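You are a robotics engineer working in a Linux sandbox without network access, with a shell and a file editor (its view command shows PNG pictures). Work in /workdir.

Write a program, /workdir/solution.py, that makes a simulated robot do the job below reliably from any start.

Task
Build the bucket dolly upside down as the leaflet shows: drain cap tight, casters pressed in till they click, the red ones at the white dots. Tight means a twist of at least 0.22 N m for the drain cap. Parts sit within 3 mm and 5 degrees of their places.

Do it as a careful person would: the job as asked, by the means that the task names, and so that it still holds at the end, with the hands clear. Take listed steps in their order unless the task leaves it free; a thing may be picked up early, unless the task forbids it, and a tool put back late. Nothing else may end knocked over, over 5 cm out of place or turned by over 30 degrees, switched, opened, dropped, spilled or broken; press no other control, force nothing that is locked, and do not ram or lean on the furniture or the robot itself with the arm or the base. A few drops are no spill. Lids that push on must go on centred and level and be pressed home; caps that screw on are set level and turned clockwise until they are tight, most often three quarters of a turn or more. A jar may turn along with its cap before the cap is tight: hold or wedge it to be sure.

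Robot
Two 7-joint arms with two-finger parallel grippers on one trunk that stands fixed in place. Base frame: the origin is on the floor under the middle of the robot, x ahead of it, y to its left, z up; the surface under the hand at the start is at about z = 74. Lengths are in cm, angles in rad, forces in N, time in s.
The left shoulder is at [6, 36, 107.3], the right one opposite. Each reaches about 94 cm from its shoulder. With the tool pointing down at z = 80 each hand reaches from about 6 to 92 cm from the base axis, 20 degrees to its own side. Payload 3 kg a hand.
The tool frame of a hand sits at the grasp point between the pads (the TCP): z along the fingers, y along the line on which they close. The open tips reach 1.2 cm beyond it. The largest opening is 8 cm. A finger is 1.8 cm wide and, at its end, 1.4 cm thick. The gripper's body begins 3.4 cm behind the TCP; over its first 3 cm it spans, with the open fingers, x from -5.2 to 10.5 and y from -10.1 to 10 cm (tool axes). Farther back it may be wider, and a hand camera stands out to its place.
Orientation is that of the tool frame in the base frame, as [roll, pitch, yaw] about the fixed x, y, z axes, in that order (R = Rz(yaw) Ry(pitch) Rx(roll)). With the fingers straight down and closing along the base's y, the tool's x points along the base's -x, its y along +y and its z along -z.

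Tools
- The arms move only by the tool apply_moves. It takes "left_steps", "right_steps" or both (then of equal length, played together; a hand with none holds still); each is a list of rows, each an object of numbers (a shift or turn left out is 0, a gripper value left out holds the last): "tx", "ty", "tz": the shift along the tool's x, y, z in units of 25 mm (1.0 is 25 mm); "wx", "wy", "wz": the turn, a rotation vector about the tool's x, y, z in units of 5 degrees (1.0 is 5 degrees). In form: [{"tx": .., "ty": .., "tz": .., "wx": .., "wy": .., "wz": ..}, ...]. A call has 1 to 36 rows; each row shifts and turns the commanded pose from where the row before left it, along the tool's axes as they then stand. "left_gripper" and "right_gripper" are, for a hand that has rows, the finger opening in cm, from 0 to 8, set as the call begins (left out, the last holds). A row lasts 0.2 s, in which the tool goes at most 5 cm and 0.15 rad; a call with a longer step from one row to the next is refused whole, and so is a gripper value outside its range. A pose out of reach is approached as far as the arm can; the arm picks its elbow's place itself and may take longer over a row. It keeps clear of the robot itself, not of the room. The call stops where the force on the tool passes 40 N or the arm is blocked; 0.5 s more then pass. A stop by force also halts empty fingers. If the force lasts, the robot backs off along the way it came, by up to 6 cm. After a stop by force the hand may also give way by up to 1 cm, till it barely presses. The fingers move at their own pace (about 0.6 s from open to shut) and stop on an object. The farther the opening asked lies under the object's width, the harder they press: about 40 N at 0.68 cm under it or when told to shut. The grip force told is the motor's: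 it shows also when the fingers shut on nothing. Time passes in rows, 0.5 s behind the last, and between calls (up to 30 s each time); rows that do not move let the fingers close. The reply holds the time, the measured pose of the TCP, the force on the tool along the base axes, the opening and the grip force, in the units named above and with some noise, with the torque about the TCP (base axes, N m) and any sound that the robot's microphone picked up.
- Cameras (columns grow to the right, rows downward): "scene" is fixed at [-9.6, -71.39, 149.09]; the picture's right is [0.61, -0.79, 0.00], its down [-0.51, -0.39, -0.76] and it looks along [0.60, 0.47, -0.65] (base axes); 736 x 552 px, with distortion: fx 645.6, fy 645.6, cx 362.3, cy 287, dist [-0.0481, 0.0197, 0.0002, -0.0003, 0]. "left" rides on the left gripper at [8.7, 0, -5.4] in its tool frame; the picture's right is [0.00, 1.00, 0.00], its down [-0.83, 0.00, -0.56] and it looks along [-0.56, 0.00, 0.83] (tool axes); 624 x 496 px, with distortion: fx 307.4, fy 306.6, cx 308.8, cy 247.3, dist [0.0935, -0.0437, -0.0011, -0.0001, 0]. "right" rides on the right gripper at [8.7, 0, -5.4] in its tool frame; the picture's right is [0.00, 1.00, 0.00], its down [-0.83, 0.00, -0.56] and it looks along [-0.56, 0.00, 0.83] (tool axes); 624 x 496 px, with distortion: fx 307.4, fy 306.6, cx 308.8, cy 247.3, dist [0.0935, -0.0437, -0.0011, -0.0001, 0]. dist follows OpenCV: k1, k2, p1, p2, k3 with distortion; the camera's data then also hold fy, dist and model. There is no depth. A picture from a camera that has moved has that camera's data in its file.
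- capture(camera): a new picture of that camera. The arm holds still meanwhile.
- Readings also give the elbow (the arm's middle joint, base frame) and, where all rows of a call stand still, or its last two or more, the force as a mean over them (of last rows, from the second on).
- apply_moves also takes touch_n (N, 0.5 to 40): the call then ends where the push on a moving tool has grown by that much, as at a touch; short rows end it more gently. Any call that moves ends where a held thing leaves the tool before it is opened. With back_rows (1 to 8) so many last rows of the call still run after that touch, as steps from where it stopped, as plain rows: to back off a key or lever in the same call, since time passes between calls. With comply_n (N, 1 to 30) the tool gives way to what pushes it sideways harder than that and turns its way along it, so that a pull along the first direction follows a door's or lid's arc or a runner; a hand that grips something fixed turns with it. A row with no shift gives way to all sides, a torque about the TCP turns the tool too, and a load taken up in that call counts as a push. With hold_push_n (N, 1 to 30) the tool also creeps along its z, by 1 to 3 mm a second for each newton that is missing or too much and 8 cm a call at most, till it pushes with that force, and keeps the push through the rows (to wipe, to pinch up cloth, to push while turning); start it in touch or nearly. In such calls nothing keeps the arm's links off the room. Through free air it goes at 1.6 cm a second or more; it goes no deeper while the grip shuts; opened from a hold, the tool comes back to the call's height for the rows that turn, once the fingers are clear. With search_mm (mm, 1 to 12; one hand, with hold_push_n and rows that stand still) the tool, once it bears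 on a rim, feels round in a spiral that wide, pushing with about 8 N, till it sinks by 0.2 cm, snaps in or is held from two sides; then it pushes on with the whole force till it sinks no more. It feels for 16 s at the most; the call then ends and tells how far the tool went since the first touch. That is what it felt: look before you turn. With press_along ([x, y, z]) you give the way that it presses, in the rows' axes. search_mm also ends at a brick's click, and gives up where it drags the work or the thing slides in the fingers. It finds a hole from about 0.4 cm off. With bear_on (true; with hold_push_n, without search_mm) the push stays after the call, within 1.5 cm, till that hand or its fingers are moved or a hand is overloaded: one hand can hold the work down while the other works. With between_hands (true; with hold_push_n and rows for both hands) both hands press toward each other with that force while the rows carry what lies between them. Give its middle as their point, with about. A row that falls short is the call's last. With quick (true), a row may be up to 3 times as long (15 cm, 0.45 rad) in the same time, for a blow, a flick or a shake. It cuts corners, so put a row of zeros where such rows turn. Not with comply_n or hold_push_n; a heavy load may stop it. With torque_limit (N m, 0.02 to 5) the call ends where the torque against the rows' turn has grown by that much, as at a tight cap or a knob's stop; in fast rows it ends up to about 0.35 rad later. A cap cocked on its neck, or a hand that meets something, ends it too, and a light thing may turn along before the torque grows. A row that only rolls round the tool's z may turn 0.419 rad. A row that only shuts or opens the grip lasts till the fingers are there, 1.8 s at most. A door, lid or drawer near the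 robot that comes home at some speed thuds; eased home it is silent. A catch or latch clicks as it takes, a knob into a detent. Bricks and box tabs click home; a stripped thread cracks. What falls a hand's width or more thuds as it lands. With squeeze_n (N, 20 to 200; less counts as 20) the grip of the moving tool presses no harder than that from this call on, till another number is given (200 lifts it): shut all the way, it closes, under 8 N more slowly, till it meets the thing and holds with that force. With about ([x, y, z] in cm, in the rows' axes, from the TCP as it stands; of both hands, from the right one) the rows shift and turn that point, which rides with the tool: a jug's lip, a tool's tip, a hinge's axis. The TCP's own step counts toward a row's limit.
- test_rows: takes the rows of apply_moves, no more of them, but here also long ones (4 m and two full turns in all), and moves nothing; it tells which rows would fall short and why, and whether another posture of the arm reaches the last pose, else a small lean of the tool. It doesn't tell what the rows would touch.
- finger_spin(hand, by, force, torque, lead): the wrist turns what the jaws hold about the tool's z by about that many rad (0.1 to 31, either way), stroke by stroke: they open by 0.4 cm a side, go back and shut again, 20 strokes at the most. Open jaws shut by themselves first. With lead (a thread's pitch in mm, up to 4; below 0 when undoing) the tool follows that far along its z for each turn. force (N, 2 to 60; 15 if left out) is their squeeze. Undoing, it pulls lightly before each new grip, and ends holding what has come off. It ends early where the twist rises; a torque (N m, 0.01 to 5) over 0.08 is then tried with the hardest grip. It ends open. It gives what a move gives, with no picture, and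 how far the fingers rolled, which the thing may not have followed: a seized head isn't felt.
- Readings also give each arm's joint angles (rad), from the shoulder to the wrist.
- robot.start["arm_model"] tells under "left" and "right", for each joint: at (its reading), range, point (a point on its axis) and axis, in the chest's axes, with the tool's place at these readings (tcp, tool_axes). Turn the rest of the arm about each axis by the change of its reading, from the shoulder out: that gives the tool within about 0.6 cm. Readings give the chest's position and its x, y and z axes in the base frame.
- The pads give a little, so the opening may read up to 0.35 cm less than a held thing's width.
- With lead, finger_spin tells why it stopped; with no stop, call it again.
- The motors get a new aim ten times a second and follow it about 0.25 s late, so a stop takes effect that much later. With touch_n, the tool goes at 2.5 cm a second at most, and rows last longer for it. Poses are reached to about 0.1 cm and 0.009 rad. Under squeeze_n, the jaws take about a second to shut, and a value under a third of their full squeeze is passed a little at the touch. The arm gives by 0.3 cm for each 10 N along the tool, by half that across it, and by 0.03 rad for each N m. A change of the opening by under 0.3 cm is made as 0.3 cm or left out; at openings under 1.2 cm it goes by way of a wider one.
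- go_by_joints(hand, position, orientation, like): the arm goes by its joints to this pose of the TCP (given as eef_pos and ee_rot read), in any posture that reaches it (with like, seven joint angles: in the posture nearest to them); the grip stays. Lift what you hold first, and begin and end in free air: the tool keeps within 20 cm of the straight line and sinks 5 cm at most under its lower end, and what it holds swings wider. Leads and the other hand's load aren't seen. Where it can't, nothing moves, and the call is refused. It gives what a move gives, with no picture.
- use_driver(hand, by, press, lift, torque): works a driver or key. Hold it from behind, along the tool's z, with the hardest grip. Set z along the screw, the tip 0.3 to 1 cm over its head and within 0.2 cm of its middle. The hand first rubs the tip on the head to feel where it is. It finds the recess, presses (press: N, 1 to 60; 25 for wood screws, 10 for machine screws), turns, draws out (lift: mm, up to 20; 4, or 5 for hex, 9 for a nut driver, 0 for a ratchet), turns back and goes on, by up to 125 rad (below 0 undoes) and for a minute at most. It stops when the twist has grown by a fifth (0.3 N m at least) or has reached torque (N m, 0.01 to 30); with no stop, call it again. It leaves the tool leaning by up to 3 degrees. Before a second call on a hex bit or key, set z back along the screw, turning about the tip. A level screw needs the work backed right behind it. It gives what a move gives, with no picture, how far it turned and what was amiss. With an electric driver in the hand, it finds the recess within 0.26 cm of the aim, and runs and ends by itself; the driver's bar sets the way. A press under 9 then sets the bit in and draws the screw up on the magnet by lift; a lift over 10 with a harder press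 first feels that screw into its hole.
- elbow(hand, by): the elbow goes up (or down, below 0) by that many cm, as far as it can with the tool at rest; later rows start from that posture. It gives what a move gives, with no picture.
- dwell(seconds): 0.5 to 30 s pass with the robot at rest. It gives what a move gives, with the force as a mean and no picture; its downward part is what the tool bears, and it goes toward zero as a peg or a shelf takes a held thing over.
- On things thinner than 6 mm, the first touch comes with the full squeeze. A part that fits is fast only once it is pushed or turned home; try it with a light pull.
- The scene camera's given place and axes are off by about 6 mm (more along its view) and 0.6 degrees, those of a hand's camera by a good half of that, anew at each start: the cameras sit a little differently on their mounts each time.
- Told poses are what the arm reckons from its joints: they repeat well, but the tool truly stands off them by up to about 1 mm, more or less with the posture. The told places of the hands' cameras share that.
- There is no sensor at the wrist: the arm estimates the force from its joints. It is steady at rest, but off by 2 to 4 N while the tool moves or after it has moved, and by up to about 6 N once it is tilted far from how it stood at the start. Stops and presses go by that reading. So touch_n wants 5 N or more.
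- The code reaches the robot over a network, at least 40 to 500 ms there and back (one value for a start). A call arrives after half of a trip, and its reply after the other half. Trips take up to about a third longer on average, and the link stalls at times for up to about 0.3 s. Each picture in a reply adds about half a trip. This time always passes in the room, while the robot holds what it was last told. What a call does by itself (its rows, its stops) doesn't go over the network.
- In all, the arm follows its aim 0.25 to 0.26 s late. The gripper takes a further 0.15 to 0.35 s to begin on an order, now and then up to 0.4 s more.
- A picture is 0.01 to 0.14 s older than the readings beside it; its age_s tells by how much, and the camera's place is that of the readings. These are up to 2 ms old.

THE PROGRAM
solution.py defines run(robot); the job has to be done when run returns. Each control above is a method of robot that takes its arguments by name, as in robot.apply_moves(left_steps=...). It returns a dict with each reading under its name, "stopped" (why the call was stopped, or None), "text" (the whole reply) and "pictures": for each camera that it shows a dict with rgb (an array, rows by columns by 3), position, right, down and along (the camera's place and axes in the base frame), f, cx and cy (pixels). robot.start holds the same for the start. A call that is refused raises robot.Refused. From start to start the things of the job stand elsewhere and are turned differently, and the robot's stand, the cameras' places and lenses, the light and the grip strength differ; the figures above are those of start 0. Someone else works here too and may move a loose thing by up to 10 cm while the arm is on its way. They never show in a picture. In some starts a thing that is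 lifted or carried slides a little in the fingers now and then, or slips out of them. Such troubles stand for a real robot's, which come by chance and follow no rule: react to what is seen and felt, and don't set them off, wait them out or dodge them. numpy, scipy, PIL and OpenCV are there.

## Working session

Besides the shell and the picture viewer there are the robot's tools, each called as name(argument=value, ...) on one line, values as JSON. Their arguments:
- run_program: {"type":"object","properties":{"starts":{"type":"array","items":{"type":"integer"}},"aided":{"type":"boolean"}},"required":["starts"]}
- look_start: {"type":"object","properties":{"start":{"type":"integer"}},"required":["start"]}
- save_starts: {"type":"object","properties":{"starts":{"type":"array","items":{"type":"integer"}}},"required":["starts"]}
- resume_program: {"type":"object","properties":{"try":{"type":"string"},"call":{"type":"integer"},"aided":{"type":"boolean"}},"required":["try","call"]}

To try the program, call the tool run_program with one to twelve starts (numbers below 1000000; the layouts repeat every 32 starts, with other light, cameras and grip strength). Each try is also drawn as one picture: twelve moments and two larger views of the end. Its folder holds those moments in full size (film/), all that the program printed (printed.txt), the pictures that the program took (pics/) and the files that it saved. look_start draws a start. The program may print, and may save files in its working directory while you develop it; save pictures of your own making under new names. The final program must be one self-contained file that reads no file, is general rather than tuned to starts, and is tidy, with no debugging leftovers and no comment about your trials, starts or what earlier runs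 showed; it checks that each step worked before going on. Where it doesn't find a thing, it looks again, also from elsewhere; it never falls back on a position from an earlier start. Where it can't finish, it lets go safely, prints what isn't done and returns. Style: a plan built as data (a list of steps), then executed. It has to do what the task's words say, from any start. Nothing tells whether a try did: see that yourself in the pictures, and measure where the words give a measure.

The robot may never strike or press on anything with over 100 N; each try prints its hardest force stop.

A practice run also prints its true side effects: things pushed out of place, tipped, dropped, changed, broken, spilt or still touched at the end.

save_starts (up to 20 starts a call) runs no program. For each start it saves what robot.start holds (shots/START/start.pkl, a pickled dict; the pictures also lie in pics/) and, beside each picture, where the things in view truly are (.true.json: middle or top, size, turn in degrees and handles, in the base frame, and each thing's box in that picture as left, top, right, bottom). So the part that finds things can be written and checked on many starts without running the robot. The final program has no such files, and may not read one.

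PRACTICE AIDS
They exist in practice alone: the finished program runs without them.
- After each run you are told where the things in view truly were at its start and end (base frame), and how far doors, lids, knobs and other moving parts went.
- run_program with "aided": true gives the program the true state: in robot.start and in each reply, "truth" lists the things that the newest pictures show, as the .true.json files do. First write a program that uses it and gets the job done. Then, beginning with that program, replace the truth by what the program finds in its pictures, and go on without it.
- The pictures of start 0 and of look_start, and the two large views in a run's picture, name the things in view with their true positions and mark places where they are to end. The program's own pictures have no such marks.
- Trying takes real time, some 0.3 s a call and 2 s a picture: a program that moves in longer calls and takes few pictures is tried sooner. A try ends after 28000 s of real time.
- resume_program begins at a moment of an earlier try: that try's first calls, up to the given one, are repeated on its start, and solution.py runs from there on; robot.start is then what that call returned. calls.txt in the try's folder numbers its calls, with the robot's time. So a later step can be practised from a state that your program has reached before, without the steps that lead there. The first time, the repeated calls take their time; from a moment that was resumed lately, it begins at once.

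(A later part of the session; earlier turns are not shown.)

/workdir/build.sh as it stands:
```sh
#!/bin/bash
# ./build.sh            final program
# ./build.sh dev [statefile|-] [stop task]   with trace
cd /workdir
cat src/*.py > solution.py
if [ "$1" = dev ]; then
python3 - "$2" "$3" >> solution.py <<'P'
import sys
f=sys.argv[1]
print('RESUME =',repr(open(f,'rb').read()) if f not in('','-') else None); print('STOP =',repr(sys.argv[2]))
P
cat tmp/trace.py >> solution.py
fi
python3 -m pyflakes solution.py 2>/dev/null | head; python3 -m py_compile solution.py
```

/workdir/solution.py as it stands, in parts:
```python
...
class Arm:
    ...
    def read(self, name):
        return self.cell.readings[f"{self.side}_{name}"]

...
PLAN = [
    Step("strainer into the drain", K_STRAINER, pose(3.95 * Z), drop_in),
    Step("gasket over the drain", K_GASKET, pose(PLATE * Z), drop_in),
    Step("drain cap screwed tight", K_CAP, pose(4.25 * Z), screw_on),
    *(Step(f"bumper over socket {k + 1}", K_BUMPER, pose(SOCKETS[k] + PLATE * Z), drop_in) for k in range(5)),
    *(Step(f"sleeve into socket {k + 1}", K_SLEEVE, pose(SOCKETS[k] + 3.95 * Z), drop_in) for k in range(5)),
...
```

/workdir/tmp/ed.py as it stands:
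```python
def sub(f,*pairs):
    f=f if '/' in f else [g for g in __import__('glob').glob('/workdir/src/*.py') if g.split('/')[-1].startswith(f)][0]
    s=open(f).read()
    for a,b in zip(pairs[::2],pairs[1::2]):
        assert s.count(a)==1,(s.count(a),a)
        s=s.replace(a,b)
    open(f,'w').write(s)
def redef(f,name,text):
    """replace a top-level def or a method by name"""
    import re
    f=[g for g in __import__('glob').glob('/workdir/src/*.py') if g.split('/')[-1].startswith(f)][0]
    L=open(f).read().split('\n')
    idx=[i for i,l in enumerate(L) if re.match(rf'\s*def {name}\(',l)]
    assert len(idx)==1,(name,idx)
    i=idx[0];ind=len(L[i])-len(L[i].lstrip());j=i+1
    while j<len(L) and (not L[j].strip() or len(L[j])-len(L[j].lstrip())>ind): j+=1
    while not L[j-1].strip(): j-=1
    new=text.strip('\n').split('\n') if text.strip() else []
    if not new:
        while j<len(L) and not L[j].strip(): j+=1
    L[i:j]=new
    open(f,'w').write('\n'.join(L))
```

```bash
cd /workdir && cat src/a_geometry.py src/f_planning.py
```

```text
import itertools
from dataclasses import dataclass
from functools import cache, cached_property

import cv2
import numpy as np
from scipy import ndimage
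from scipy.spatial.transform import Rotation

# ------------------------------------------------------------------ poses (4 x 4, lengths in cm)

X, Y, Z = np.eye(3)


def unit(v):
    v = np.asarray(v, float)
    return v / np.maximum(np.linalg.norm(v, axis=-1, keepdims=True), 1e-12)


def turn(vector):
    return Rotation.from_rotvec(vector).as_matrix()


def turn_vector(R):
    return Rotation.from_matrix(R).as_rotvec()


def pose(p=(0, 0, 0), R=None):
    T = np.eye(4)
    T[:3, 3] = p
    if R is not None:
        T[:3, :3] = R
    return T


def inverse(T):
    return pose(-T[:3, :3].T @ T[:3, 3], T[:3, :3].T)


def apply(T, points):
    return np.asarray(points, float) @ T[:3, :3].T + T[:3, 3]


def shifted(T, by):
    return pose(T[:3, 3] + by, T[:3, :3])


def angle_between(a, b):
    return float(np.arccos(np.clip(unit(a) @ unit(b), -1, 1)))


def aligning(a, b):
    """The smallest rotation that takes direction a to direction b."""
    axis = np.cross(a, b)
    if np.linalg.norm(axis) < 1e-6:
        axis = np.cross(a, X if abs(a[0]) < 0.9 else Y)
    return turn(unit(axis) * angle_between(a, b))


def stood(T, p):
    """A pose set upright at a place, in the yaw that it has."""
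    return pose(p, aligning(T[:3, 2], Z) @ T[:3, :3])


def around(count):
    a = np.arange(count) * 2 * np.pi / count
    return np.stack([np.cos(a), np.sin(a), 0 * a], 1)


# ------------------------------------------------------------------ solids and models

SKIN = 0.015  # solids are taken this much smaller when they hide things, so none hides its own rim


def slab(start, way, low, high):
    """The stretch of t over which start + t * way lies between low and high."""
    way = np.where(np.abs(way) < 1e-9, 1e-9, way)
    a, b = (low - start) / way, (high - start) / way
    return np.minimum(a, b), np.maximum(a, b)


class Tube:
    """A cylinder about the z of its frame, bored if inner is over 0."""

    def __init__(self, outer, low, high, inner=0.0, frame=None, stuff=None, rims=(1, 1, 1)):
        self.outer, self.low, self.high, self.inner = outer, low, high, inner
        self.frame = pose() if frame is None else frame
        self.back = inverse(self.frame)
        self.stuff, self.rims = stuff, rims  # rims: weights of the low rim, the high rim, the sides

    def edges(self, eye, spacing):
        found = []
        for radius in filter(None, (self.outer, self.inner)):
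            ring = around(max(10, int(2 * np.pi * radius / spacing)))
            for height, weight in zip((self.low, self.high), self.rims):
                if weight:
                    found.append((ring * radius + height * Z, np.cross(Z, ring), weight))
        far = np.hypot(eye[0], eye[1])
        if far > self.outer and self.rims[2]:
            count = max(1, int((self.high - self.low) / spacing))
            heights = self.low + (np.arange(count) + 0.5) / count * (self.high - self.low)
            for side in (-1, 1):
                a = np.arctan2(eye[1], eye[0]) + side * np.arccos(self.outer / far)
                foot = self.outer * np.array([np.cos(a), np.sin(a), 0])
                found.append((foot + heights[:, None] * Z, np.tile(Z, (count, 1)), self.rims[2]))
        return found

    def crossed(self, start, way):
        """How long the rays run inside the solid."""
        a = np.maximum(way[:, 0] ** 2 + way[:, 1] ** 2, 1e-12)
        middle = -(start[:, 0] * way[:, 0] + start[:, 1] * way[:, 1]) / a
        closest = start[:, 0] ** 2 + start[:, 1] ** 2 - a * middle ** 2
        first, last = slab(start[:, 2], way[:, 2], self.low + SKIN, self.high - SKIN)
        first = np.maximum(first, 0)

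        def within(radius):
            half = np.sqrt(np.maximum(radius ** 2 - closest, 0) / a)
            return np.maximum(np.minimum(last, middle + half) - np.maximum(first, middle - half), 0)

        return within(self.outer - SKIN) - (within(self.inner + SKIN) if self.inner else 0)

    def distance(self, p):
        r = np.hypot(p[..., 0], p[..., 1])
        side = np.maximum(r - self.outer, self.inner - r) if self.inner else r - self.outer
        return box_distance(side, np.maximum(self.low - p[..., 2], p[..., 2] - self.high))

    def hull(self):
        return np.vstack([around(20) * self.outer + h * Z for h in (self.low, self.high)])

    def surface(self, spacing):
        found = []
        for radius in np.linspace(self.outer, self.inner, 2 + int((self.outer - self.inner) / spacing)):
            ring = around(max(1, int(np.ceil(2 * np.pi * radius / spacing)))) * radius
            steps = int((self.high - self.low) / spacing) if radius == self.outer else 0
            found += [ring + h * Z for h in np.linspace(self.low, self.high, 2 + steps)]
        return np.vstack(found)


class Prism:
    """A convex polygon (anticlockwise) drawn out along the z of its frame."""

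    def __init__(self, corners, low, high, frame=None, stuff=None, rims=(1, 1, 1)):
        self.corners = np.c_[np.array(corners, float), np.zeros(len(corners))]
        self.low, self.high = low, high
        self.frame = pose() if frame is None else frame
        self.back = inverse(self.frame)
        self.stuff, self.rims = stuff, rims
        self.sides = np.roll(self.corners, -1, 0) - self.corners
        self.normals = unit(np.cross(self.sides, Z))
        self.offsets = np.sum(self.normals * self.corners, 1)

    def edges(self, eye, spacing):
        found = []
        for corner, side in zip(self.corners, self.sides):
            lines = ((corner + self.low * Z, side), (corner + self.high * Z, side),
                     (corner + self.low * Z, (self.high - self.low) * Z))
            for (start, way), weight in zip(lines, self.rims):
                count = int(np.linalg.norm(way) / spacing)
                if weight and count:
                    steps = (np.arange(count)[:, None] + 0.5) / count
                    found.append((start + steps * way, np.tile(unit(way), (count, 1)), weight))
        return found

    def crossed(self, start, way):
        first, last = slab(start[:, 2], way[:, 2], self.low + SKIN, self.high - SKIN)
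        enter, leave = slab(start @ self.normals.T, way @ self.normals.T, -1e4, self.offsets - SKIN)
        first = np.maximum(np.maximum(first, 0), enter.max(1))
        return np.maximum(np.minimum(last, leave.min(1)) - first, 0)

    def distance(self, p):
        side = (p @ self.normals.T - self.offsets).max(-1)
        return box_distance(side, np.maximum(self.low - p[..., 2], p[..., 2] - self.high))

    def hull(self):
        return np.vstack([self.corners + h * Z for h in (self.low, self.high)])

    def surface(self, spacing):
        rim = np.vstack([c + s * np.linspace(0, 1, 1 + int(np.linalg.norm(s) / spacing), False)[:, None]
                         for c, s in zip(self.corners, self.sides)])
        low, high = self.corners.min(0), self.corners.max(0)
        face = np.stack(np.meshgrid(*(np.arange(low[i] + spacing / 2, high[i], spacing) for i in (0, 1)), [0]), -1)
        face = face.reshape(-1, 3)
        face = face[(face @ self.normals.T < self.offsets).all(1)]
        heights = np.linspace(self.low, self.high, 2 + int((self.high - self.low) / spacing))
        return np.vstack([rim + h * Z for h in heights] + [face + self.low * Z, face + self.high * Z])


def box_distance(a, b):
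    return np.where((a > 0) & (b > 0), np.hypot(a, b), np.maximum(a, b))


def block(x, y, z, **more):
    return Prism([(x[0], y[0]), (x[1], y[0]), (x[1], y[1]), (x[0], y[1])], *z, **more)


class Model:
    """A rigid thing as a union of solids."""

    def __init__(self, solids, spacing=0.3):
        self.solids, self.spacing = solids, spacing
        self.points = self.surface(2 * spacing)
        self.middle = (self.points.min(0) + self.points.max(0)) / 2
        self.radius = np.linalg.norm(self.points - self.middle, axis=1).max()

    def surface(self, spacing):
        return np.vstack([apply(s.frame, s.surface(spacing)) for s in self.solids])

    def hides(self, points, eye):
        way = unit(eye - points)
        hidden = np.zeros(len(points), bool)
        for s in self.solids:
            hidden |= s.crossed(apply(s.back, points), way @ s.frame[:3, :3]) > SKIN
        return hidden

    def distance(self, points):
        return np.min([s.distance(apply(s.back, points)) for s in self.solids], 0)

    def outline(self, eye, coarse=1.0):
        """Points, tangents and weights of the edges that show from the eye (in the model's frame)."""
        found = [(apply(s.frame, p), t @ s.frame[:3, :3].T, np.full(len(p), w, float))
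                 for s in self.solids for p, t, w in s.edges(apply(s.back, eye), self.spacing * coarse)]
        points, tangents, weights = (np.concatenate(column) for column in zip(*found))
        shown = ~self.hides(points, eye) & (np.abs(np.sum(unit(eye - points) * tangents, 1)) < 0.95)
        return points[shown], tangents[shown], weights[shown]


# ------------------------------------------------------------------ room to move

def thinned(points, step):
    return points[np.unique(np.round(points / step), axis=0, return_index=True)[1]]


def jaw_points(points):
    """Points of the shut fingers, each with the share of the opening by which it moves along y."""
    side = np.sign(points[:, 1])
    return np.c_[points - 0.5 * side[:, None] * Y, 0.5 * side]


FINGER_SKIN = finger_model(1.0).surface(0.45)
TIPS = jaw_points(thinned(FINGER_SKIN[FINGER_SKIN[:, 2] > -0.5], 0.3))
LINKS = jaw_points(thinned(FINGER_SKIN[FINGER_SKIN[:, 2] <= -0.5], 0.6))
HAND_SKIN = HAND.surface(1.1)
HAND_SKIN = HAND_SKIN[HAND.distance(HAND_SKIN) > -0.05]
BODY = np.vstack([HAND_SKIN[HAND_SKIN[:, 2] > -5], thinned(HAND_SKIN[HAND_SKIN[:, 2] <= -5], 2.0)])
WALL, SIDES = 104, (-74, 68)  # the hands keep before the wall, and high outside of the work's span of y


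class Relief:
    """The heights of the table and of the things on it, as seen from above."""

    CELL, CORNER, SHAPE = 0.2, np.array([0, -110]), (640, 1100)
    MARGINS = (0.2, 0.45, 0.9, 1.6)

    def __init__(self, things, table):
        heights = np.full(self.SHAPE, table, np.float32)
        points = np.vstack([table * Z] + [apply(thing.T, thing.kind.skin) for thing in things])
        points = points[np.argsort(points[:, 2])]
        i, j = np.round((points[:, :2] - self.CORNER) / self.CELL).astype(int).clip(0, np.array(self.SHAPE) - 1).T
        heights[i, j] = np.maximum(points[:, 2], table)
        x, y = (self.CORNER[k] + self.CELL * np.arange(self.SHAPE[k]) for k in (0, 1))
        heights[:, (y < SIDES[0]) | (y > SIDES[1])] = table + 8
        heights[x > WALL] = table + 100
        sizes = [2 * round(margin / self.CELL) + 1 for margin in self.MARGINS]
        self.grown = np.stack([cv2.dilate(heights, cv2.getStructuringElement(cv2.MORPH_ELLIPSE, (n, n))) for n in sizes], -1)

    def lifts(self, poses, points, openings=0.0):
        """For each pose and each margin, how far it has to rise for the points to clear everything."""
        spread = poses[:, :3, 1:2] * np.broadcast_to(openings, len(poses))[:, None, None]
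        maps = np.concatenate([poses[:, :3, :3], spread, poses[:, :3, 3:]], 2)
        maps[:, :2, 4] -= self.CORNER
        maps[:, :2] /= self.CELL
        points = np.c_[points, np.zeros((len(points), 4 - points.shape[1])), np.ones(len(points))].T.astype(np.float32)
        found = [np.zeros((0, len(self.MARGINS)))]
        for i in range(0, len(poses), 500):
            x, y, z = (maps[i:i + 500, k].astype(np.float32) @ points for k in range(3))
            heights = cv2.remap(self.grown, y, x, cv2.INTER_NEAREST, borderMode=cv2.BORDER_REPLICATE)
            found.append(np.stack([(heights[..., k] - z).max(1) for k in range(len(self.MARGINS))], 1))
        return np.vstack(found)

    def lift(self, T, points, margin, opening=0.0):
        return float(self.lifts(T[None], points, opening)[0, self.MARGINS.index(margin)])


def raised(poses, by):
    poses = np.array(poses)
    poses[..., 2, 3] += by
    return poses


# ------------------------------------------------------------------ grasps

GRASP = np.dtype([("tool", float, (4, 4)),  # in the thing's frame
                  ("width", float), ("wide", float),  # the opening on the thing, and on the way to it
                  ("cost", float),
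                  ("exact", bool),  # holds the thing well enough to fit it
                  ("straight", bool)])  # steep enough to press or screw it on
FLIP = pose(R=turn(np.pi * Z))


def grasp_rows(tool, width, cost, exact, straight, plays=(0.65, 0.35)):
    """One grasp with the hand either way round, with ample and with scant play."""
    return [(tool @ flip, width, width + 2 * play, cost + 1.2 * (play < plays[0]), exact, straight)
            for flip in (pose(), FLIP) for play in plays if width + 2 * play < 8]


def pinch(skin, point, closing, lean, depth):
    """The tool's pose and opening for a grasp near a point of a rigid thing; None if it would not hold."""
    along = turn(closing * lean) @ unit(closing[2] * closing - Z if abs(closing[2]) < 0.99 else X)
    tool = pose(point - depth * along, np.stack([np.cross(closing, along), closing, along], 1))
    x, y, z = apply(inverse(tool), skin).T
    off = np.maximum(np.abs(x) - 0.9, np.abs(z - PAD) - 0.87)  # how far outside the pads' outline
    firm, touched, passed = y[off < -0.25], y[off < 0], y[(np.abs(x) < 1.05) & (z < 1.3)]
    if len(firm) < 8 or z[np.abs(x) < 2.6].min() < -2.9:
        return None
    low, high = touched.min(), touched.max()
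    if max(high - firm.max(), firm.min() - low) > 0.13 or max(passed.max() - high, low - passed.min()) > 0.16:
        return None
    contacts = [np.c_[x, z][(off < 0) & (np.abs(y - side) < 0.08)] for side in (low, high)]
    if np.any((contacts[0].min(0) - contacts[1].max(0) > 0.2 * (high - low)) | (contacts[1].min(0) - contacts[0].max(0) > 0.2 * (high - low))):
        return None
    return tool @ pose((low + high) / 2 * Y), high - low


def pinches(model, points, closings, leans, depths, cost, exact=True, steep=0.0):
    skin, rows = thinned(model.surface(0.12), 0.12), []
    for point, closing, lean, depth in itertools.product(points, closings, leans, depths):
        found = pinch(skin, np.array(point, float), unit(closing), lean, depth)
        if found:
            rows += grasp_rows(*found, cost + 0.6 * abs(depth - depths[0]), exact, abs(lean) < steep)
    return rows


def peg_grasps(model, head, foot):
    leans = np.arange(-15, 17) * np.pi / 16
    return (pinches(model, [head * Z], [Y], leans[leans >= 0], (0.68, 0.9), 0, steep=0.01)
            + pinches(model, [foot * Z], [Y], leans[leans > 1], (0.5, 0.8), 1.0)
            + pinches(model, [model.middle], [Z], (0,), (0.5,), 2.0, False))


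def ring_grasps(model, outer, inner, height, gap):
    """Soft rings are taken by their wall, with the fingertips a gap over their foot; one on its edge by its faces."""
    rows = pinches(model, [model.middle - (outer + inner) / 2 * X], [Z], (0, -0.5, 0.5), (0.3,), 1.5, False)
    pad = np.stack(np.meshgrid(np.linspace(-0.9, 0.9, 19), [0], np.linspace(-0.6, 1.15, 19)), -1).reshape(-1, 3)
    for lean in (0, 0.15, -0.15, 0.3, -0.3, 0.45, -0.45, 0.6, -0.6, 0.8, -0.8):
        R = turn(lean * Y) @ DOWN
        points = pad @ R.T
        rise = gap - points[:, 2].min()
        within = points[points[:, 2] + rise < height, 0]
        bore = np.sqrt(inner ** 2 - (np.ptp(within) / 2) ** 2)
        rows += grasp_rows(pose((-(within.min() + within.max()) / 2, (outer + bore) / 2, rise), R), outer - bore,
                           0, abs(lean) < 0.5, False)
    return rows


def caster_grasps(model):
    """Across the axle or the wheel to fit it; anywhere else to get it out of a tight place."""
    leans = np.arange(-11, 13) * np.pi / 12
    flat = leans[np.abs(np.abs(leans) - np.pi / 2) < 0.8]
    spine = [WHEEL, (0.8, 0, 5.2), (0.5, 0, 3.8), (0, 0, 2.75), (0, 0, 1.2)]
    across = [turn(slant * Y) @ turn(tilt * Z) @ X for slant in np.arange(12) * np.pi / 12 for tilt in (0, -0.2, 0.2)]
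    shallow = pinches(model, spine, across, flat, (1.2,), 2.0, False)
    return (pinches(model, [WHEEL], [Y], np.r_[leans, 0.9, -0.9], (0.2,), 0, steep=0.55)
            + pinches(model, [WHEEL], [X], leans, (0.45,), 0.5, steep=0.55)
            + pinches(model, spine[:-1] + [WHEEL + 1.3 * X, WHEEL - 1.3 * X], [Y], leans, (0.45, 1.5, 2.3), 1.5, False)
            + pinches(model, spine[-1:], [Y], leans, (0.45, 1.5, 2.3), 4.0, False)
            + pinches(model, spine, across, flat, (0.45,), 1.5, False)
            + [row for row in shallow if abs(row[1] - 5) > 0.25])  # the round tyre would squirt out of a shallow grip


@cache
def grasps_of(kind):
    makers = {K_STRAINER: lambda: peg_grasps(STRAINER, 2.0, 0.5), K_SLEEVE: lambda: peg_grasps(SLEEVE, 2.62, 0.9),
              K_CAP: lambda: peg_grasps(CAP, 1.92, 0.9),
              K_GASKET: lambda: ring_grasps(GASKET, 2.18, 1.69, 0.8, 0.3),
              K_BUMPER: lambda: ring_grasps(BUMPER, 2.7, 1.79, 1.6, 0.75),
              K_RED: lambda: caster_grasps(RED_CASTER), K_GREY: lambda: caster_grasps(GREY_CASTER)}
    return np.array(makers[kind](), GRASP).view(np.recarray)


# ------------------------------------------------------------------ choosing a move

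HOVER = 9.0  # the hand comes in this far over a grasp
HANDLING = 5.0  # the cost of setting a thing down on the way
TURNS = np.array([pose(R=R) for R in spins(24)])
# How far over its seat a thing may be let go.
FALLS = {K_STRAINER: 0.9, K_SLEEVE: 1.1, K_CAP: 0.1, K_GASKET: 3.5, K_BUMPER: 2.5, K_RED: 1.0, K_GREY: 1.0}


@dataclass
class Berth:
    """A place for a thing: its pose in the frame of the base or a rack, or else on the table."""
    local: np.ndarray
    host: Thing = None

    @property
    def T(self):
        return self.local if self.host is None else self.host.T @ self.local


@dataclass
class Move:
    """One hand takes a thing with a grasp and sets it down in a berth; with no width, it draws the thing there."""
    cost: float
    arm: Arm
    thing: Thing
    grasp: np.ndarray  # the tool in the thing's frame
    width: float
    wide: float
    exact: bool
    straight: bool
    berth: Berth
    goal: np.ndarray  # the tool in the berth's frame


def stance_costs(arm, tools, narrow, wide, relief, fall=0.0):
    """The drawbacks of tool poses by reach and room; the fingertips may have to stop up to a fall short."""
    costs = np.full(len(tools), np.inf)
    lean = np.arccos(np.clip(-tools[:, 2, 2], -1, 1))
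    ok = np.flatnonzero((lean < 1.0) & (np.abs(tools[:, 2, 1]) < 0.7))
    cost = 1.5 * lean[ok] + 2.5 * lean[ok] ** 2 + 6 * tools[ok, 2, 1] ** 2 + arm.strain(tools[ok]) + arm.strain(raised(tools[ok], HOVER))
    ok, cost = ok[cost < np.inf], cost[cost < np.inf]
    tips = np.maximum(relief.lifts(tools[ok], TIPS, wide[ok]), relief.lifts(tools[ok], TIPS, narrow[ok]))
    short = tips[:, 0].clip(0) if fall else np.zeros(len(ok))
    cost += np.where(tips[:, 0] > fall, np.inf, 0.5 * short) if fall else np.where(tips > -0.1, (np.inf, 2, 0.6, 0.15), 0).sum(1)
    for points, gap, charges in ((LINKS, 0.2, (np.inf, 1.5, 0.4, 0.1)), (BODY, 0.3, (np.inf, 4, 1.5, 0.5))):
        ok, cost, short = (values[cost < np.inf] for values in (ok, cost, short))
        cost += np.where(relief.lifts(raised(tools[ok], short), points, wide[ok]) > -gap, charges, 0).sum(1)
    costs[ok] = cost + arm.charges(tools[ok])
    return costs


def poking(point):
    """Tool poses, plumb and leaning, in which the fingertips' lowest edge stands on a point."""
    turns = np.concatenate([spins(24) @ turn(lean * Y) @ DOWN for lean in (0, 0.25, -0.25, 0.5, -0.5, 0.65, -0.65)])
    return np.array([pose(point - R @ (-0.9 * np.sign(round(R[2, 0], 3)), 0, 1.15), R) for R in turns])


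class Planner:
    """Chooses the next move for one thing: straight to its seat, or by way of rests on the table or a rack."""

    SLANTS = np.array([0 * X, 0.2 * Y, -0.2 * Y, 0.4 * Y, -0.4 * Y, 0.25 * X, -0.25 * X])  # to let a thing tip into a rest

    def __init__(self, cell, thing, foreseen=(), ignored=()):
        self.cell, self.thing, self.kind = cell, thing, thing.kind
        self.others = [other for other in cell.things if other is not thing and other not in ignored]
        self.relief = Relief(self.others + list(foreseen), cell.table)
        self.turns = TURNS[:1] if self.kind in CASTERS else TURNS  # those that make no difference to the thing
        self.grasps = grasps_of(self.kind)
        take, tools = self.options(thing.T, self.turns)
        take += self.grasps.cost + (np.inf if self.is_covered() else 0)
        kept = self.grasps.exact | (take.min(0) < np.sort(take.min(0))[:60][-1])
        self.grasps, self.take, self.take_tools = self.grasps[kept], take[:, kept], tools[:, kept]

    def is_covered(self):
        """Whether another loose thing lies on this one."""
        return any(other.middle[2] > self.thing.middle[2] + 0.8 and other.T[2, 2] < 0.95
                   and other.distance(self.thing.points).min() < 0.3
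                   for other in self.others if other in self.cell.loose)

    def stances(self, T, local, fall=0.0):
        """For each arm, the costs of holding the thing at T with rows of tool poses, one for each grasp."""
        narrow, wide = np.tile(self.grasps.width, len(local)), np.tile(self.grasps.wide, len(local))
        tools = (T @ local).reshape(-1, 4, 4)
        return np.array([stance_costs(arm, tools, narrow, wide, self.relief, fall).reshape(len(local), -1) for arm in self.cell.arms])

    def options(self, T, turns, fall=0.0, charges=0.0, slants=SLANTS[:1]):
        """For each arm and grasp: the least cost of holding the thing at T, and the tool in the thing's frame."""
        local = np.concatenate([turns[:, None] @ self.grasps.tool @ pose(R=turn(slant)) for slant in slants])
        costs = self.stances(T, local, fall) + charges + np.repeat(8 * np.linalg.norm(slants, axis=1), len(turns))[:, None]
        return costs.min(1), local[costs.argmin(1), np.arange(len(self.grasps))]

    def swivels(self, seat):
        """For each arm, each yaw of a caster in its socket and each grasp: the cost of turning it home and pressing it."""
        costs = self.stances(seat.T, TURNS[:, None] @ self.grasps.tool) + np.where(self.grasps.straight, 0, np.inf)
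        onward = np.maximum(np.maximum.accumulate(costs[:, ::-1], 1)[:, ::-1], costs[:, :1])
        return np.minimum(np.maximum.accumulate(costs, 1), onward)

    def seat_options(self, seat):
        """A caster is pressed in the yaw of its seat; one that is set in otherwise has to be taken once more."""
        charges = np.tile(np.where(self.grasps.straight if self.kind is K_CAP else self.grasps.exact, 0, np.inf), (len(TURNS), 1))
        if self.kind in CASTERS:
            charges += 0.5 * HANDLING + (self.swivels(seat) + self.grasps.cost).min((0, 2))[:, None]
            charges[0, self.grasps.straight] = 0
        return self.options(seat.T, TURNS, FALLS[self.kind], charges)

    def laid(self, spot, R):
        """The thing's pose on the table, with its middle over a spot."""
        model = self.kind.model
        return pose((spot - R @ model.middle) * (1, 1, 0) + (self.cell.table - (model.points @ R[2]).min()) * Z, R)

    def topples(self, T):
        return self.kind not in CASTERS and T[2, 2] < -0.1

    def settled(self, T):
        """The pose that the thing takes when it is let go in a rest: a ring falls flat, a peg from its head onto its side."""
        if self.kind in RINGS or self.topples(T):
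            up = T[:3, :3] @ (Z if self.kind in RINGS else unit(ON_ITS_SIDE))
            return self.laid(apply(T, self.kind.model.middle), aligning(up, Z) @ T[:3, :3])
        return T

    def rests(self, apart):
        """Free places where the thing may be set down on the way, in each attitude that may be of use."""
        model, up, found = self.kind.model, self.thing.T[2, :3], []
        if self.kind in CASTERS:
            lying = attitudes([max(CASTER_UPS, key=up.dot)], 12)
        else:
            on_its_head = up[2] < -0.7 and self.kind is not K_CAP  # the squat cap would not topple from there
            ups = [X + 0.7 * Z] if self.kind in RINGS else [ON_ITS_SIDE] + [X - 0.55 * Z] * int(on_its_head)
            lying = np.concatenate([UPRIGHT, attitudes(ups, 8)]) if up[2] < 0.7 else UPRIGHT
        for spot in self.cell.free_spots(self.relief, self.thing.middle, apart):
            found += [Berth(self.laid(spot, R)) for R in lying]
        for rack in [other for other in self.others if other.kind is K_CASTER_RACK and self.kind in CASTERS]:
            berths = (Berth(pose(hole, R), rack) for hole in CASTER_HOLES for R in spins(12))
            found += [berth for berth in berths if np.linalg.norm(berth.T[:2, 3] - self.thing.middle[:2]) > apart
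                      and self.relief.lift(berth.T, model.points[model.points[:, 2] > STEM + 0.2], 0.9) < 0]
        return found

    def drawback(self, rest):
        """The cost of a rest that is near an edge, or that has been tried already."""
        tried = sum(displacement(self.kind, rest.T, used) < 1 for used in self.cell.used_rests)
        return self.cell.exposure(apply(rest.T, self.kind.model.middle)) + 2 * HANDLING * tried

    def best(self, onward, berths, goals):
        i = np.unravel_index((self.take + onward).argmin(), onward.shape)
        grasp = self.grasps[i[1]]
        return Move(self.take[i] + onward[i], self.cell.arms[i[0]], self.thing, self.take_tools[i], grasp.width, grasp.wide,
                    grasp.exact, grasp.straight, berths[i], goals[i])

    def direct(self, seat):
        onward, goals = self.seat_options(seat)
        if self.thing.berth and self.kind in CASTERS:
            onward = self.swivels(seat)[:, np.argmax((seat.T @ TURNS)[:, :3, 0] @ self.thing.T[:3, 0])]
            goals = np.broadcast_to(self.grasps.tool, goals.shape)
        return self.best(onward, np.full(onward.shape, seat), goals)

    def roundabout(self, seat, aside=0.0):
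        """The first of up to four moves to the seat; with aside, it ends in a rest at least so far away."""
        onward, goals = self.seat_options(seat)
        berths, rests = np.full(onward.shape, seat), self.rests(aside)
        if not rests or self.take.min() == np.inf:
            return self.best(onward + (np.inf if aside else 0), berths, goals)
        takes = puts = [self.options(self.settled(rest.T), self.turns) for rest in rests]
        if max(rest.T[2, :3] @ self.thing.T[2, :3] for rest in rests) < 0.99 or self.thing.T[2, 2] < 0.7 and self.kind not in CASTERS:
            puts = [self.options(raised(rest.T, 0.3), self.turns, slants=self.SLANTS[:1 if self.topples(rest.T) else None])
                    if rest.host is None else both for rest, both in zip(rests, takes)]
        rough = np.where(self.grasps.exact, 0, np.inf)
        take = np.array([costs for costs, _ in takes]) + self.grasps.cost + rough
        put = np.array([costs + self.drawback(rest) + (1.5 + rough if rest.host else 0) for (costs, _), rest in zip(puts, rests)])
        for _ in range(3):
            via = put + (take + onward).min((1, 2))[:, None, None] + HANDLING
            better = via.min(0) < (np.inf if aside else onward)
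            for i in map(tuple, np.argwhere(better)):
                r = via.argmin(0)[i]
                berths[i], goals[i] = rests[r], puts[r][1][i]
            onward = np.minimum(onward, via.min(0))
        return self.best(via.min(0) if aside else onward, berths, goals)

    def touch_points(self):
        """Where fingertips can bear on the thing from above: its summit, and the level faces a little under that."""
        thing = self.thing
        points = thing.points[self.relief.lifts(np.array([pose(point) for point in thing.points]), 0 * Z[None])[:, 0] < 0]
        under = points[:, 2].max(initial=0) - points[:, 2]
        level = np.all([thing.distance(points + side - 0.15 * Z) < 0 for side in 0.25 * around(6)], 0)
        return list(thinned(points[(under < 0.15) | level & (under < 0.7)], 0.6))

    def dragging(self):
        """The move that draws a thing which cannot be gripped toward more room, under the shut fingertips."""
        thing, ways, (low, high) = self.thing, 4.5 * around(16), np.array(self.cell.span).T
        slides = np.array([shifted(thing.T, share * way) for way in ways for share in (0.25, 0.5, 0.75, 1)])
        crowding = self.relief.lifts(slides, self.kind.model.points).clip(0, 3).reshape(len(ways), -1).mean(1)
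        ends = (thing.middle + ways)[:, :2]
        crowding += 0.3 * np.linalg.norm(ends - ends.clip(low, high), axis=1) + 0.01 * np.linalg.norm(ends - (low + high) / 2, axis=1)
        tools = np.concatenate([poking(top) @ pose(side * Y) for top in self.touch_points() or [thing.middle] for side in (0, 0.9, -0.9)])
        tips = tools[:, :3, 3] + 1.15 * tools[:, :3, 2]
        off_top = np.linalg.norm((tips - thing.middle)[:, :2], axis=1) / 3 + 2 * (tips[:, 2].max() - tips[:, 2] > 0.5)
        shut, moves = np.zeros(len(tools)), []
        for arm in self.cell.arms:
            kept = np.argsort(stance_costs(arm, tools, shut, shut, self.relief) + off_top)[:400]
            for k in np.argsort(crowding)[:7]:
                stances = (stance_costs(arm, pose(share * ways[k]) @ tools[kept], shut, shut, self.relief) for share in (0, 0.5, 1))
                costs = sum(stances) / 3 + off_top[kept] + 8 * crowding[k]
                grasp = inverse(thing.T) @ tools[kept[costs.argmin()]]
                moves.append(Move(costs.min(), arm, thing, grasp, 0, 0, False, False, Berth(shifted(thing.T, ways[k])), grasp))
        return min(moves, key=lambda move: move.cost)
```

```bash
cd /workdir && python3 - <<'E'
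import sys; sys.path.insert(0,'tmp')
from ed import *
sub('a','import itertools\n','''"""Builds the bucket dolly upside down, in the leaflet's order.

The hand cameras find the base and the parts by fitting models of their shapes. For each step of PLAN, a planner
picks a hand and a grasp, and a rest on the way where a part has to be taken anew. The part is lowered into its
seat by touch, and the step is checked by sight, by the twist or by the click before the next one begins.
"""
import itertools
''')
E
./build.sh; wc -l solution.py; grep -n "open(\|pickle\|truth\|print(\|import " solution.py; grep -n -i "trial\|debug\|TODO\|start [0-9]\|earlier run" solution.py; awk 'length>140' solution.py | wc -l; python3 - <<'E'
import ast,re
s=open('/workdir/solution.py').read(); t=ast.parse(s)
names=[n.name for n in ast.walk(t) if isinstance(n,(ast.FunctionDef,ast.ClassDef))]+[x.id for n in t.body if isinstance(n,ast.Assign) for g in n.targets for x in ast.walk(g) if isinstance(x,ast.Name)]
print([n for n in names if len(re.findall(r'\b'+n+r'\b',s))<2])
E
```

```text
2366 solution.py
7:import itertools
8:from dataclasses import dataclass
9:from functools import cache, cached_property
11:import cv2
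12:import numpy as np
13:from scipy import ndimage
14:from scipy.spatial.transform import Rotation
2346:            print(f"Mishap: {mishap}.")
2366:    print("Not done: " + "; ".join(step.task for step in undone) if undone else "The dolly is built.")
6
['at_height']
```

```bash
cd /workdir && python3 - <<'E'
import sys; sys.path.insert(0,'tmp')
from ed import *
redef('c','at_height','')
E
./build.sh; grep -n "\.rays(\|def rays" solution.py
```

```text
424:    def rays(self, pixels):
```

```bash
cd /workdir && python3 - <<'E'
import sys; sys.path.insert(0,'tmp')
from ed import *
redef('c','rays','')
E
./build.sh; sed -n 412,432p solution.py; grep -n "at_height\|\.rays" dev.py tmp/lk.py tmp/trace.py; OMP_NUM_THREADS=1 timeout 550 python3 tmp/mock.py 1 2>&1 | tail -3; cp solution.py tmp/final_v1.py
```

```text
    def local(self, points):
        return (np.asarray(points, float) - self.eye) @ self.camera[:3, :3]

    def pixels(self, points):
        p = self.local(points)
        return p[..., :2] / np.maximum(p[..., 2:], 0.5) * self.focal + self.centre

    def scale(self, point):
        """Pixels per cm at a point."""
        return self.focal[0] / max(self.local(point)[2], 0.5)

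    def cover(self, model, T, grow=0):
        """A mask of the pixels that the hulls of a model's solids take."""
        mask = np.zeros_like(self.clear)
        for solid in model.solids:
            corners = self.pixels(apply(T @ solid.frame, solid.hull())).clip(-5000, 5000)
            cv2.fillConvexPoly(mask, cv2.convexHull(np.round(corners).astype(np.int32)), 1)
        return cv2.dilate(mask, np.ones((2 * grow + 1,) * 2, np.uint8))

    def shows(self, points, mask=None):
Not done: gasket over the drain
1 385 30 takes, drags [23, 0]
```

run_program(starts=[100,101,102,103,104,105])

```text
start 100: the program ran to its end; ended at 1255 s after 602 calls; force stops 0; side effects: none; picture: runs/045_start100/film.png
truly, at the start (base frame, cm): rubber bumper middle [51.3, -54.2, 74.8], turned 100.0 degrees; caster sleeve middle [37.9, -31.4, 75.5], turned 44.0 degrees; rubber bumper middle [38.2, -37.9, 74.8], turned -7.0 degrees; caster sleeve middle [68.3, -20.7, 75.5], turned 18.0 degrees; rubber bumper middle [52.0, -34.8, 74.8], turned 33.0 degrees; caster sleeve middle [60.7, -41.7, 75.5], turned -108.0 degrees; rubber bumper middle [42.1, -51.8, 74.8], turned 75.0 degrees; caster sleeve middle [74.1, -44.4, 75.5], turned 148.0 degrees; rubber bumper middle [74.5, -32.1, 74.8], turned 39.0 degrees; caster sleeve middle [76.3, -24.9, 75.5], turned 107.0 degrees; drain strainer middle [46.3, -43.4, 75.2], turned 106.0 degrees; drain gasket middle [61.1, -32.9, 74.4], turned 77.0 degrees; plain caster middle [37.2, 36.6, 75.5], turned 137.0 degrees; plain caster middle [50.7, 44.0, 75.5], turned 80.0 degrees; braked caster middle [49.0, 24.9, 78.8], turned -90.0 degrees; braked caster middle [55.6, 49.4, 75.5], turned 102.0 degrees
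truly, at the end (base frame, cm): rubber bumper middle [58.4, 12.7, 78.2], turned 174.0 degrees; caster sleeve middle [58.5, 12.7, 79.5], turned 75.0 degrees; rubber bumper middle [41.9, -8.7, 78.2], turned -103.0 degrees; caster sleeve middle [67.8, -1.1, 79.5], turned 22.0 degrees; rubber bumper middle [42.3, 8.1, 78.2], turned 100.0 degrees; rubber bumper middle [57.5, -14.3, 78.2], turned -7.0 degrees; rubber bumper middle [67.9, -1.1, 78.2], turned 71.0 degrees; caster sleeve middle [57.6, -14.3, 79.5], turned 128.0 degrees; drain gasket middle [53.6, -0.7, 77.8], turned -166.0 degrees; plain caster middle [57.5, -15.5, 83.1], turned -91.0 degrees; plain caster middle [58.4, 11.5, 83.1], turned -92.0 degrees; braked caster middle [42.4, 6.5, 83.1], turned -92.0 degrees; braked caster middle [41.8, -10.2, 83.1], turned -92.0 degrees; plain caster middle [67.8, -2.4, 83.1], turned -92.0 degrees; drain cap middle [53.6, -0.7, 80.1], turned 172.0 degrees
Mishap: a red caster slipped out of the fingers.
The dolly is built.

start 101: the program ran to its end; ended at 1346 s after 655 calls; force stops 0; side effects: none; picture: runs/045_start101/film.png
truly, at the start (base frame, cm): rubber bumper middle [50.8, -52.7, 74.8], turned 7.0 degrees; caster sleeve middle [58.9, -40.2, 75.5], turned -166.0 degrees; rubber bumper middle [72.2, -60.7, 74.8], turned -146.0 degrees; caster sleeve middle [51.4, -45.9, 75.5], turned 11.0 degrees; rubber bumper middle [84.1, -34.3, 74.8], turned -134.0 degrees; caster sleeve middle [81.0, -25.4, 75.5], turned -24.0 degrees; rubber bumper middle [67.2, -50.0, 74.8], turned -178.0 degrees; caster sleeve middle [54.0, -63.5, 75.5], turned -36.0 degrees; rubber bumper middle [67.6, -41.6, 74.8], turned -89.0 degrees; caster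 sleeve middle [51.3, -30.9, 75.5], turned 11.0 degrees; drain strainer middle [81.1, -13.1, 75.2], turned -67.0 degrees; drain gasket middle [61.4, -58.9, 74.4], turned 44.0 degrees; plain caster middle [41.8, 32.9, 75.5], turned -89.0 degrees; plain caster middle [59.0, 24.2, 78.8], turned -90.0 degrees; braked caster middle [54.2, 7.9, 75.5], turned 46.0 degrees; braked caster middle [69.0, 23.9, 78.8], turned -90.0 degrees
truly, at the end (base frame, cm): rubber bumper middle [62.8, -24.0, 78.2], turned 15.0 degrees; caster sleeve middle [46.3, -2.6, 79.5], turned -117.0 degrees; rubber bumper middle [62.1, 3.0, 78.2], turned -88.0 degrees; caster sleeve middle [46.8, -19.3, 79.5], turned 35.0 degrees; rubber bumper middle [46.3, -2.6, 78.2], turned 134.0 degrees; caster sleeve middle [72.2, -10.2, 79.5], turned -9.0 degrees; rubber bumper middle [46.8, -19.3, 78.2], turned -137.0 degrees; caster sleeve middle [62.0, 3.0, 79.5], turned 45.0 degrees; rubber bumper middle [72.2, -10.3, 78.2], turned -61.0 degrees; caster sleeve middle [62.8, -24.0, 79.5], turned 35.0 degrees; drain gasket middle [58.0, -10.6, 77.8], turned 108.0 degrees; plain caster middle [62.8, -25.3, 83.1], turned -88.0 degrees; plain caster middle [62.1, 1.7, 83.1], turned -88.0 degrees; braked caster middle [46.8, -20.9, 83.1], turned -89.0 degrees; braked caster middle [46.3, -4.2, 83.1], turned -88.0 degrees; plain caster middle [72.2, -11.5, 83.1], turned -88.0 degrees
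Mishap: a red caster slipped out of the fingers.
The dolly is built.

start 102: the program ran to its end; ended at 1646 s after 673 calls; force stops 0; side effects: none; picture: runs/045_start102/film.png
truly, at the start (base frame, cm): rubber bumper middle [52.2, -32.9, 74.8], turned -18.0 degrees; caster sleeve middle [45.8, -38.8, 75.5], turned -165.0 degrees; rubber bumper middle [51.7, -46.3, 74.8], turned 137.0 degrees; caster sleeve middle [85.8, -28.0, 75.5], turned -123.0 degrees; rubber bumper middle [60.7, -32.1, 74.8], turned -74.0 degrees; caster sleeve middle [86.9, -19.3, 75.5], turned -128.0 degrees; rubber bumper middle [87.7, -39.1, 74.8], turned 25.0 degrees; caster sleeve middle [72.0, -48.6, 75.5], turned -177.0 degrees; rubber bumper middle [69.0, -33.3, 74.8], turned 81.0 degrees; caster sleeve middle [86.1, -1.2, 75.5], turned 134.0 degrees; drain strainer middle [83.5, 4.7, 75.2], turned 150.0 degrees; drain gasket middle [70.1, -40.2, 74.4], turned -92.0 degrees; plain caster middle [63.4, 43.1, 77.2], turned -62.0 degrees; plain caster middle [62.4, 46.7, 75.5], turned -161.0 degrees; braked caster middle [59.0, 24.9, 78.8], turned -90.0 degrees; braked caster middle [83.6, 42.0, 75.5], turned 113.0 degrees
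truly, at the end (base frame, cm): rubber bumper middle [53.0, -9.0, 78.2], turned -15.0 degrees; rubber bumper middle [68.1, 13.3, 78.2], turned 167.0 degrees; caster sleeve middle [69.0, -13.6, 79.5], turned -167.0 degrees; rubber bumper middle [69.0, -13.7, 78.2], turned 107.0 degrees; caster sleeve middle [78.3, 0.2, 79.5], turned 164.0 degrees; rubber bumper middle [78.3, 0.1, 78.2], turned 27.0 degrees; caster sleeve middle [68.1, 13.4, 79.5], turned -136.0 degrees; plain caster middle [69.0, -14.9, 83.1], turned -88.0 degrees; plain caster middle [68.1, 12.1, 83.1], turned -88.0 degrees; plain caster middle [78.4, -1.1, 83.1], turned -88.0 degrees
Mishap: the grasp of a bumper failed.
The dolly is built.

start 103: the program ran to its end; ended at 1353 s after 646 calls; force stops 0; side effects: none; picture: runs/045_start103/film.png
truly, at the start (base frame, cm): rubber bumper middle [61.3, -43.4, 74.8], turned 18.0 degrees; caster sleeve middle [44.6, -21.0, 75.5], turned 73.0 degrees; rubber bumper middle [59.0, -33.8, 74.8], turned -100.0 degrees; caster sleeve middle [74.5, -38.1, 75.5], turned 178.0 degrees; rubber bumper middle [57.3, -23.6, 74.8], turned 14.0 degrees; caster sleeve middle [46.1, -14.1, 75.5], turned -141.0 degrees; rubber bumper middle [48.4, -41.2, 74.8], turned -87.0 degrees; caster sleeve middle [85.5, -8.4, 75.5], turned -155.0 degrees; rubber bumper middle [77.6, -31.9, 74.8], turned -73.0 degrees; caster sleeve middle [84.5, -14.8, 75.5], turned -120.0 degrees; drain strainer middle [87.6, -23.1, 75.2], turned 115.0 degrees; drain gasket middle [68.8, -33.0, 74.4], turned -159.0 degrees; plain caster middle [48.1, 40.1, 75.5], turned -40.0 degrees; plain caster middle [56.2, 56.3, 75.5], turned -62.0 degrees; braked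 caster middle [59.0, 34.9, 78.8], turned -90.0 degrees; braked caster middle [67.6, 50.2, 76.8], turned 0.0 degrees
truly, at the end (base frame, cm): rubber bumper middle [52.6, 0.5, 78.2], turned 150.0 degrees; rubber bumper middle [68.6, -4.2, 78.2], turned -175.0 degrees; caster sleeve middle [52.1, 17.2, 79.5], turned -128.0 degrees; rubber bumper middle [67.8, 22.9, 78.2], turned -150.0 degrees; caster sleeve middle [68.6, -4.2, 79.5], turned -179.0 degrees; rubber bumper middle [52.0, 17.2, 78.2], turned -27.0 degrees; caster sleeve middle [52.6, 0.5, 79.5], turned -22.0 degrees; drain gasket middle [63.7, 9.2, 77.8], turned -134.0 degrees; plain caster middle [68.6, -5.4, 83.1], turned -88.0 degrees; plain caster middle [67.8, 21.6, 83.1], turned -88.0 degrees; braked caster middle [52.1, 15.6, 83.1], turned -88.0 degrees; braked caster middle [52.6, -1.1, 83.1], turned -88.0 degrees; drain cap middle [63.8, 9.2, 80.1], turned -145.0 degrees
Mishap: a grey caster slipped out of the fingers.
Mishap: the grasp of a grey caster failed.
The dolly is built.

start 104: the program ran to its end; ended at 1520 s after 653 calls; force stops 0; side effects: none; picture: runs/045_start104/film.png
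truly, at the start (base frame, cm): rubber bumper middle [49.9, -36.7, 74.8], turned 89.0 degrees; caster sleeve middle [70.0, -28.8, 75.5], turned 177.0 degrees; rubber bumper middle [51.0, -48.1, 74.8], turned 175.0 degrees; caster sleeve middle [83.8, -16.6, 75.5], turned -119.0 degrees; rubber bumper middle [66.6, -35.5, 74.8], turned 10.0 degrees; caster sleeve middle [51.5, -28.0, 75.5], turned -153.0 degrees; rubber bumper middle [73.2, -46.3, 74.8], turned 156.0 degrees; caster sleeve middle [83.1, -24.9, 75.5], turned -62.0 degrees; rubber bumper middle [92.4, -27.3, 74.8], turned 94.0 degrees; caster sleeve middle [43.2, -3.3, 75.5], turned -25.0 degrees; drain strainer middle [87.6, -35.3, 75.2], turned 104.0 degrees; drain gasket middle [64.8, -46.7, 74.4], turned 89.0 degrees; plain caster middle [45.7, 43.2, 75.5], turned -125.0 degrees; plain caster middle [55.9, 49.9, 75.5], turned 158.0 degrees; braked caster middle [52.4, 21.6, 75.5], turned 98.0 degrees; braked caster middle [77.8, 50.1, 75.5], turned 39.0 degrees
truly, at the end (base frame, cm): rubber bumper middle [52.3, 13.4, 78.2], turned -144.0 degrees; caster sleeve middle [66.6, -9.5, 79.5], turned -166.0 degrees; rubber bumper middle [77.3, 3.2, 78.2], turned -36.0 degrees; rubber bumper middle [68.4, 17.5, 78.2], turned 173.0 degrees; rubber bumper middle [66.6, -9.5, 78.2], turned 144.0 degrees; drain gasket middle [63.1, 4.3, 77.8], turned 80.0 degrees; plain caster middle [68.4, 16.2, 83.1], turned -94.0 degrees; plain caster middle [66.6, -10.8, 83.1], turned -93.0 degrees; braked caster middle [52.2, 11.8, 83.1], turned -94.0 degrees; braked caster middle [51.0, -4.9, 83.1], turned -94.0 degrees; plain caster middle [77.2, 2.0, 83.1], turned -94.0 degrees; drain cap middle [63.2, 4.2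, 80.1], turned -26.0 degrees
Mishap: a grey caster slipped out of the fingers.
Mishap: a grey caster slipped out of the fingers.
The dolly is built.

start 105: the program ran to its end; ended at 1310 s after 594 calls; force stops 0; side effects: none; picture: runs/045_start105/film.png
truly, at the start (base frame, cm): rubber bumper middle [44.6, -38.0, 74.8], turned -173.0 degrees; rubber bumper middle [47.3, -51.7, 74.8], turned 179.0 degrees; caster sleeve middle [83.6, -36.7, 75.5], turned 79.0 degrees; rubber bumper middle [70.9, -50.6, 74.8], turned -39.0 degrees; caster sleeve middle [57.2, -56.1, 75.5], turned 11.0 degrees; rubber bumper middle [61.1, -47.9, 74.8], turned -84.0 degrees; caster sleeve middle [57.5, -41.5, 75.5], turned 31.0 degrees; rubber bumper middle [64.0, -38.0, 74.8], turned -90.0 degrees; caster sleeve middle [79.0, -15.0, 75.5], turned -67.0 degrees; drain strainer middle [82.7, -41.6, 75.2], turned 76.0 degrees; drain gasket middle [79.7, -22.9, 74.4], turned 168.0 degrees; plain caster middle [58.9, 43.4, 75.5], turned 142.0 degrees; braked caster middle [54.0, 19.9, 78.8], turned -90.0 degrees; braked caster middle [77.4, 26.5, 75.5], turned -1.0 degrees; plain caster middle [64.0, 20.2, 78.8], turned -90.0 degrees; drain cap middle [71.4, -39.1, 75.9], turned 47.0 degrees
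truly, at the end (base frame, cm): rubber bumper middle [63.1, -19.2, 78.2], turned 120.0 degrees; rubber bumper middle [47.1, -14.4, 78.2], turned -146.0 degrees; rubber bumper middle [72.6, -5.4, 78.2], turned -11.0 degrees; caster sleeve middle [63.0, -19.1, 79.5], turned 47.0 degrees; caster sleeve middle [72.5, -5.5, 79.5], turned -47.0 degrees; plain caster middle [63.0, -20.4, 83.1], turned -89.0 degrees; plain caster middle [72.6, -6.7, 83.1], turned -89.0 degrees
Mishap: a bumper slipped out of the fingers.
The dolly is built.
```

```bash
cd /workdir; python3 -c "
import cv2;print(cv2.imread('runs/045_start105/film.png').shape)"; ls runs/045_start105 runs/045_start105/film; ls runs/045_start105/pics | tail -4
```

```text
(1000, 1280, 3)
runs/045_start105:
calls.txt
film
film.png
pics
printed.txt
solution.py

runs/045_start105/film:
00_0s.png
01_36s.png
02_80s.png
03_146s.png
04_232s.png
05_325s.png
06_404s.png
07_563s.png
08_781s.png
09_961s.png
10_1129s.png
11_1310s.png
634_right.json
634_right.png
636_right.json
636_right.png
```

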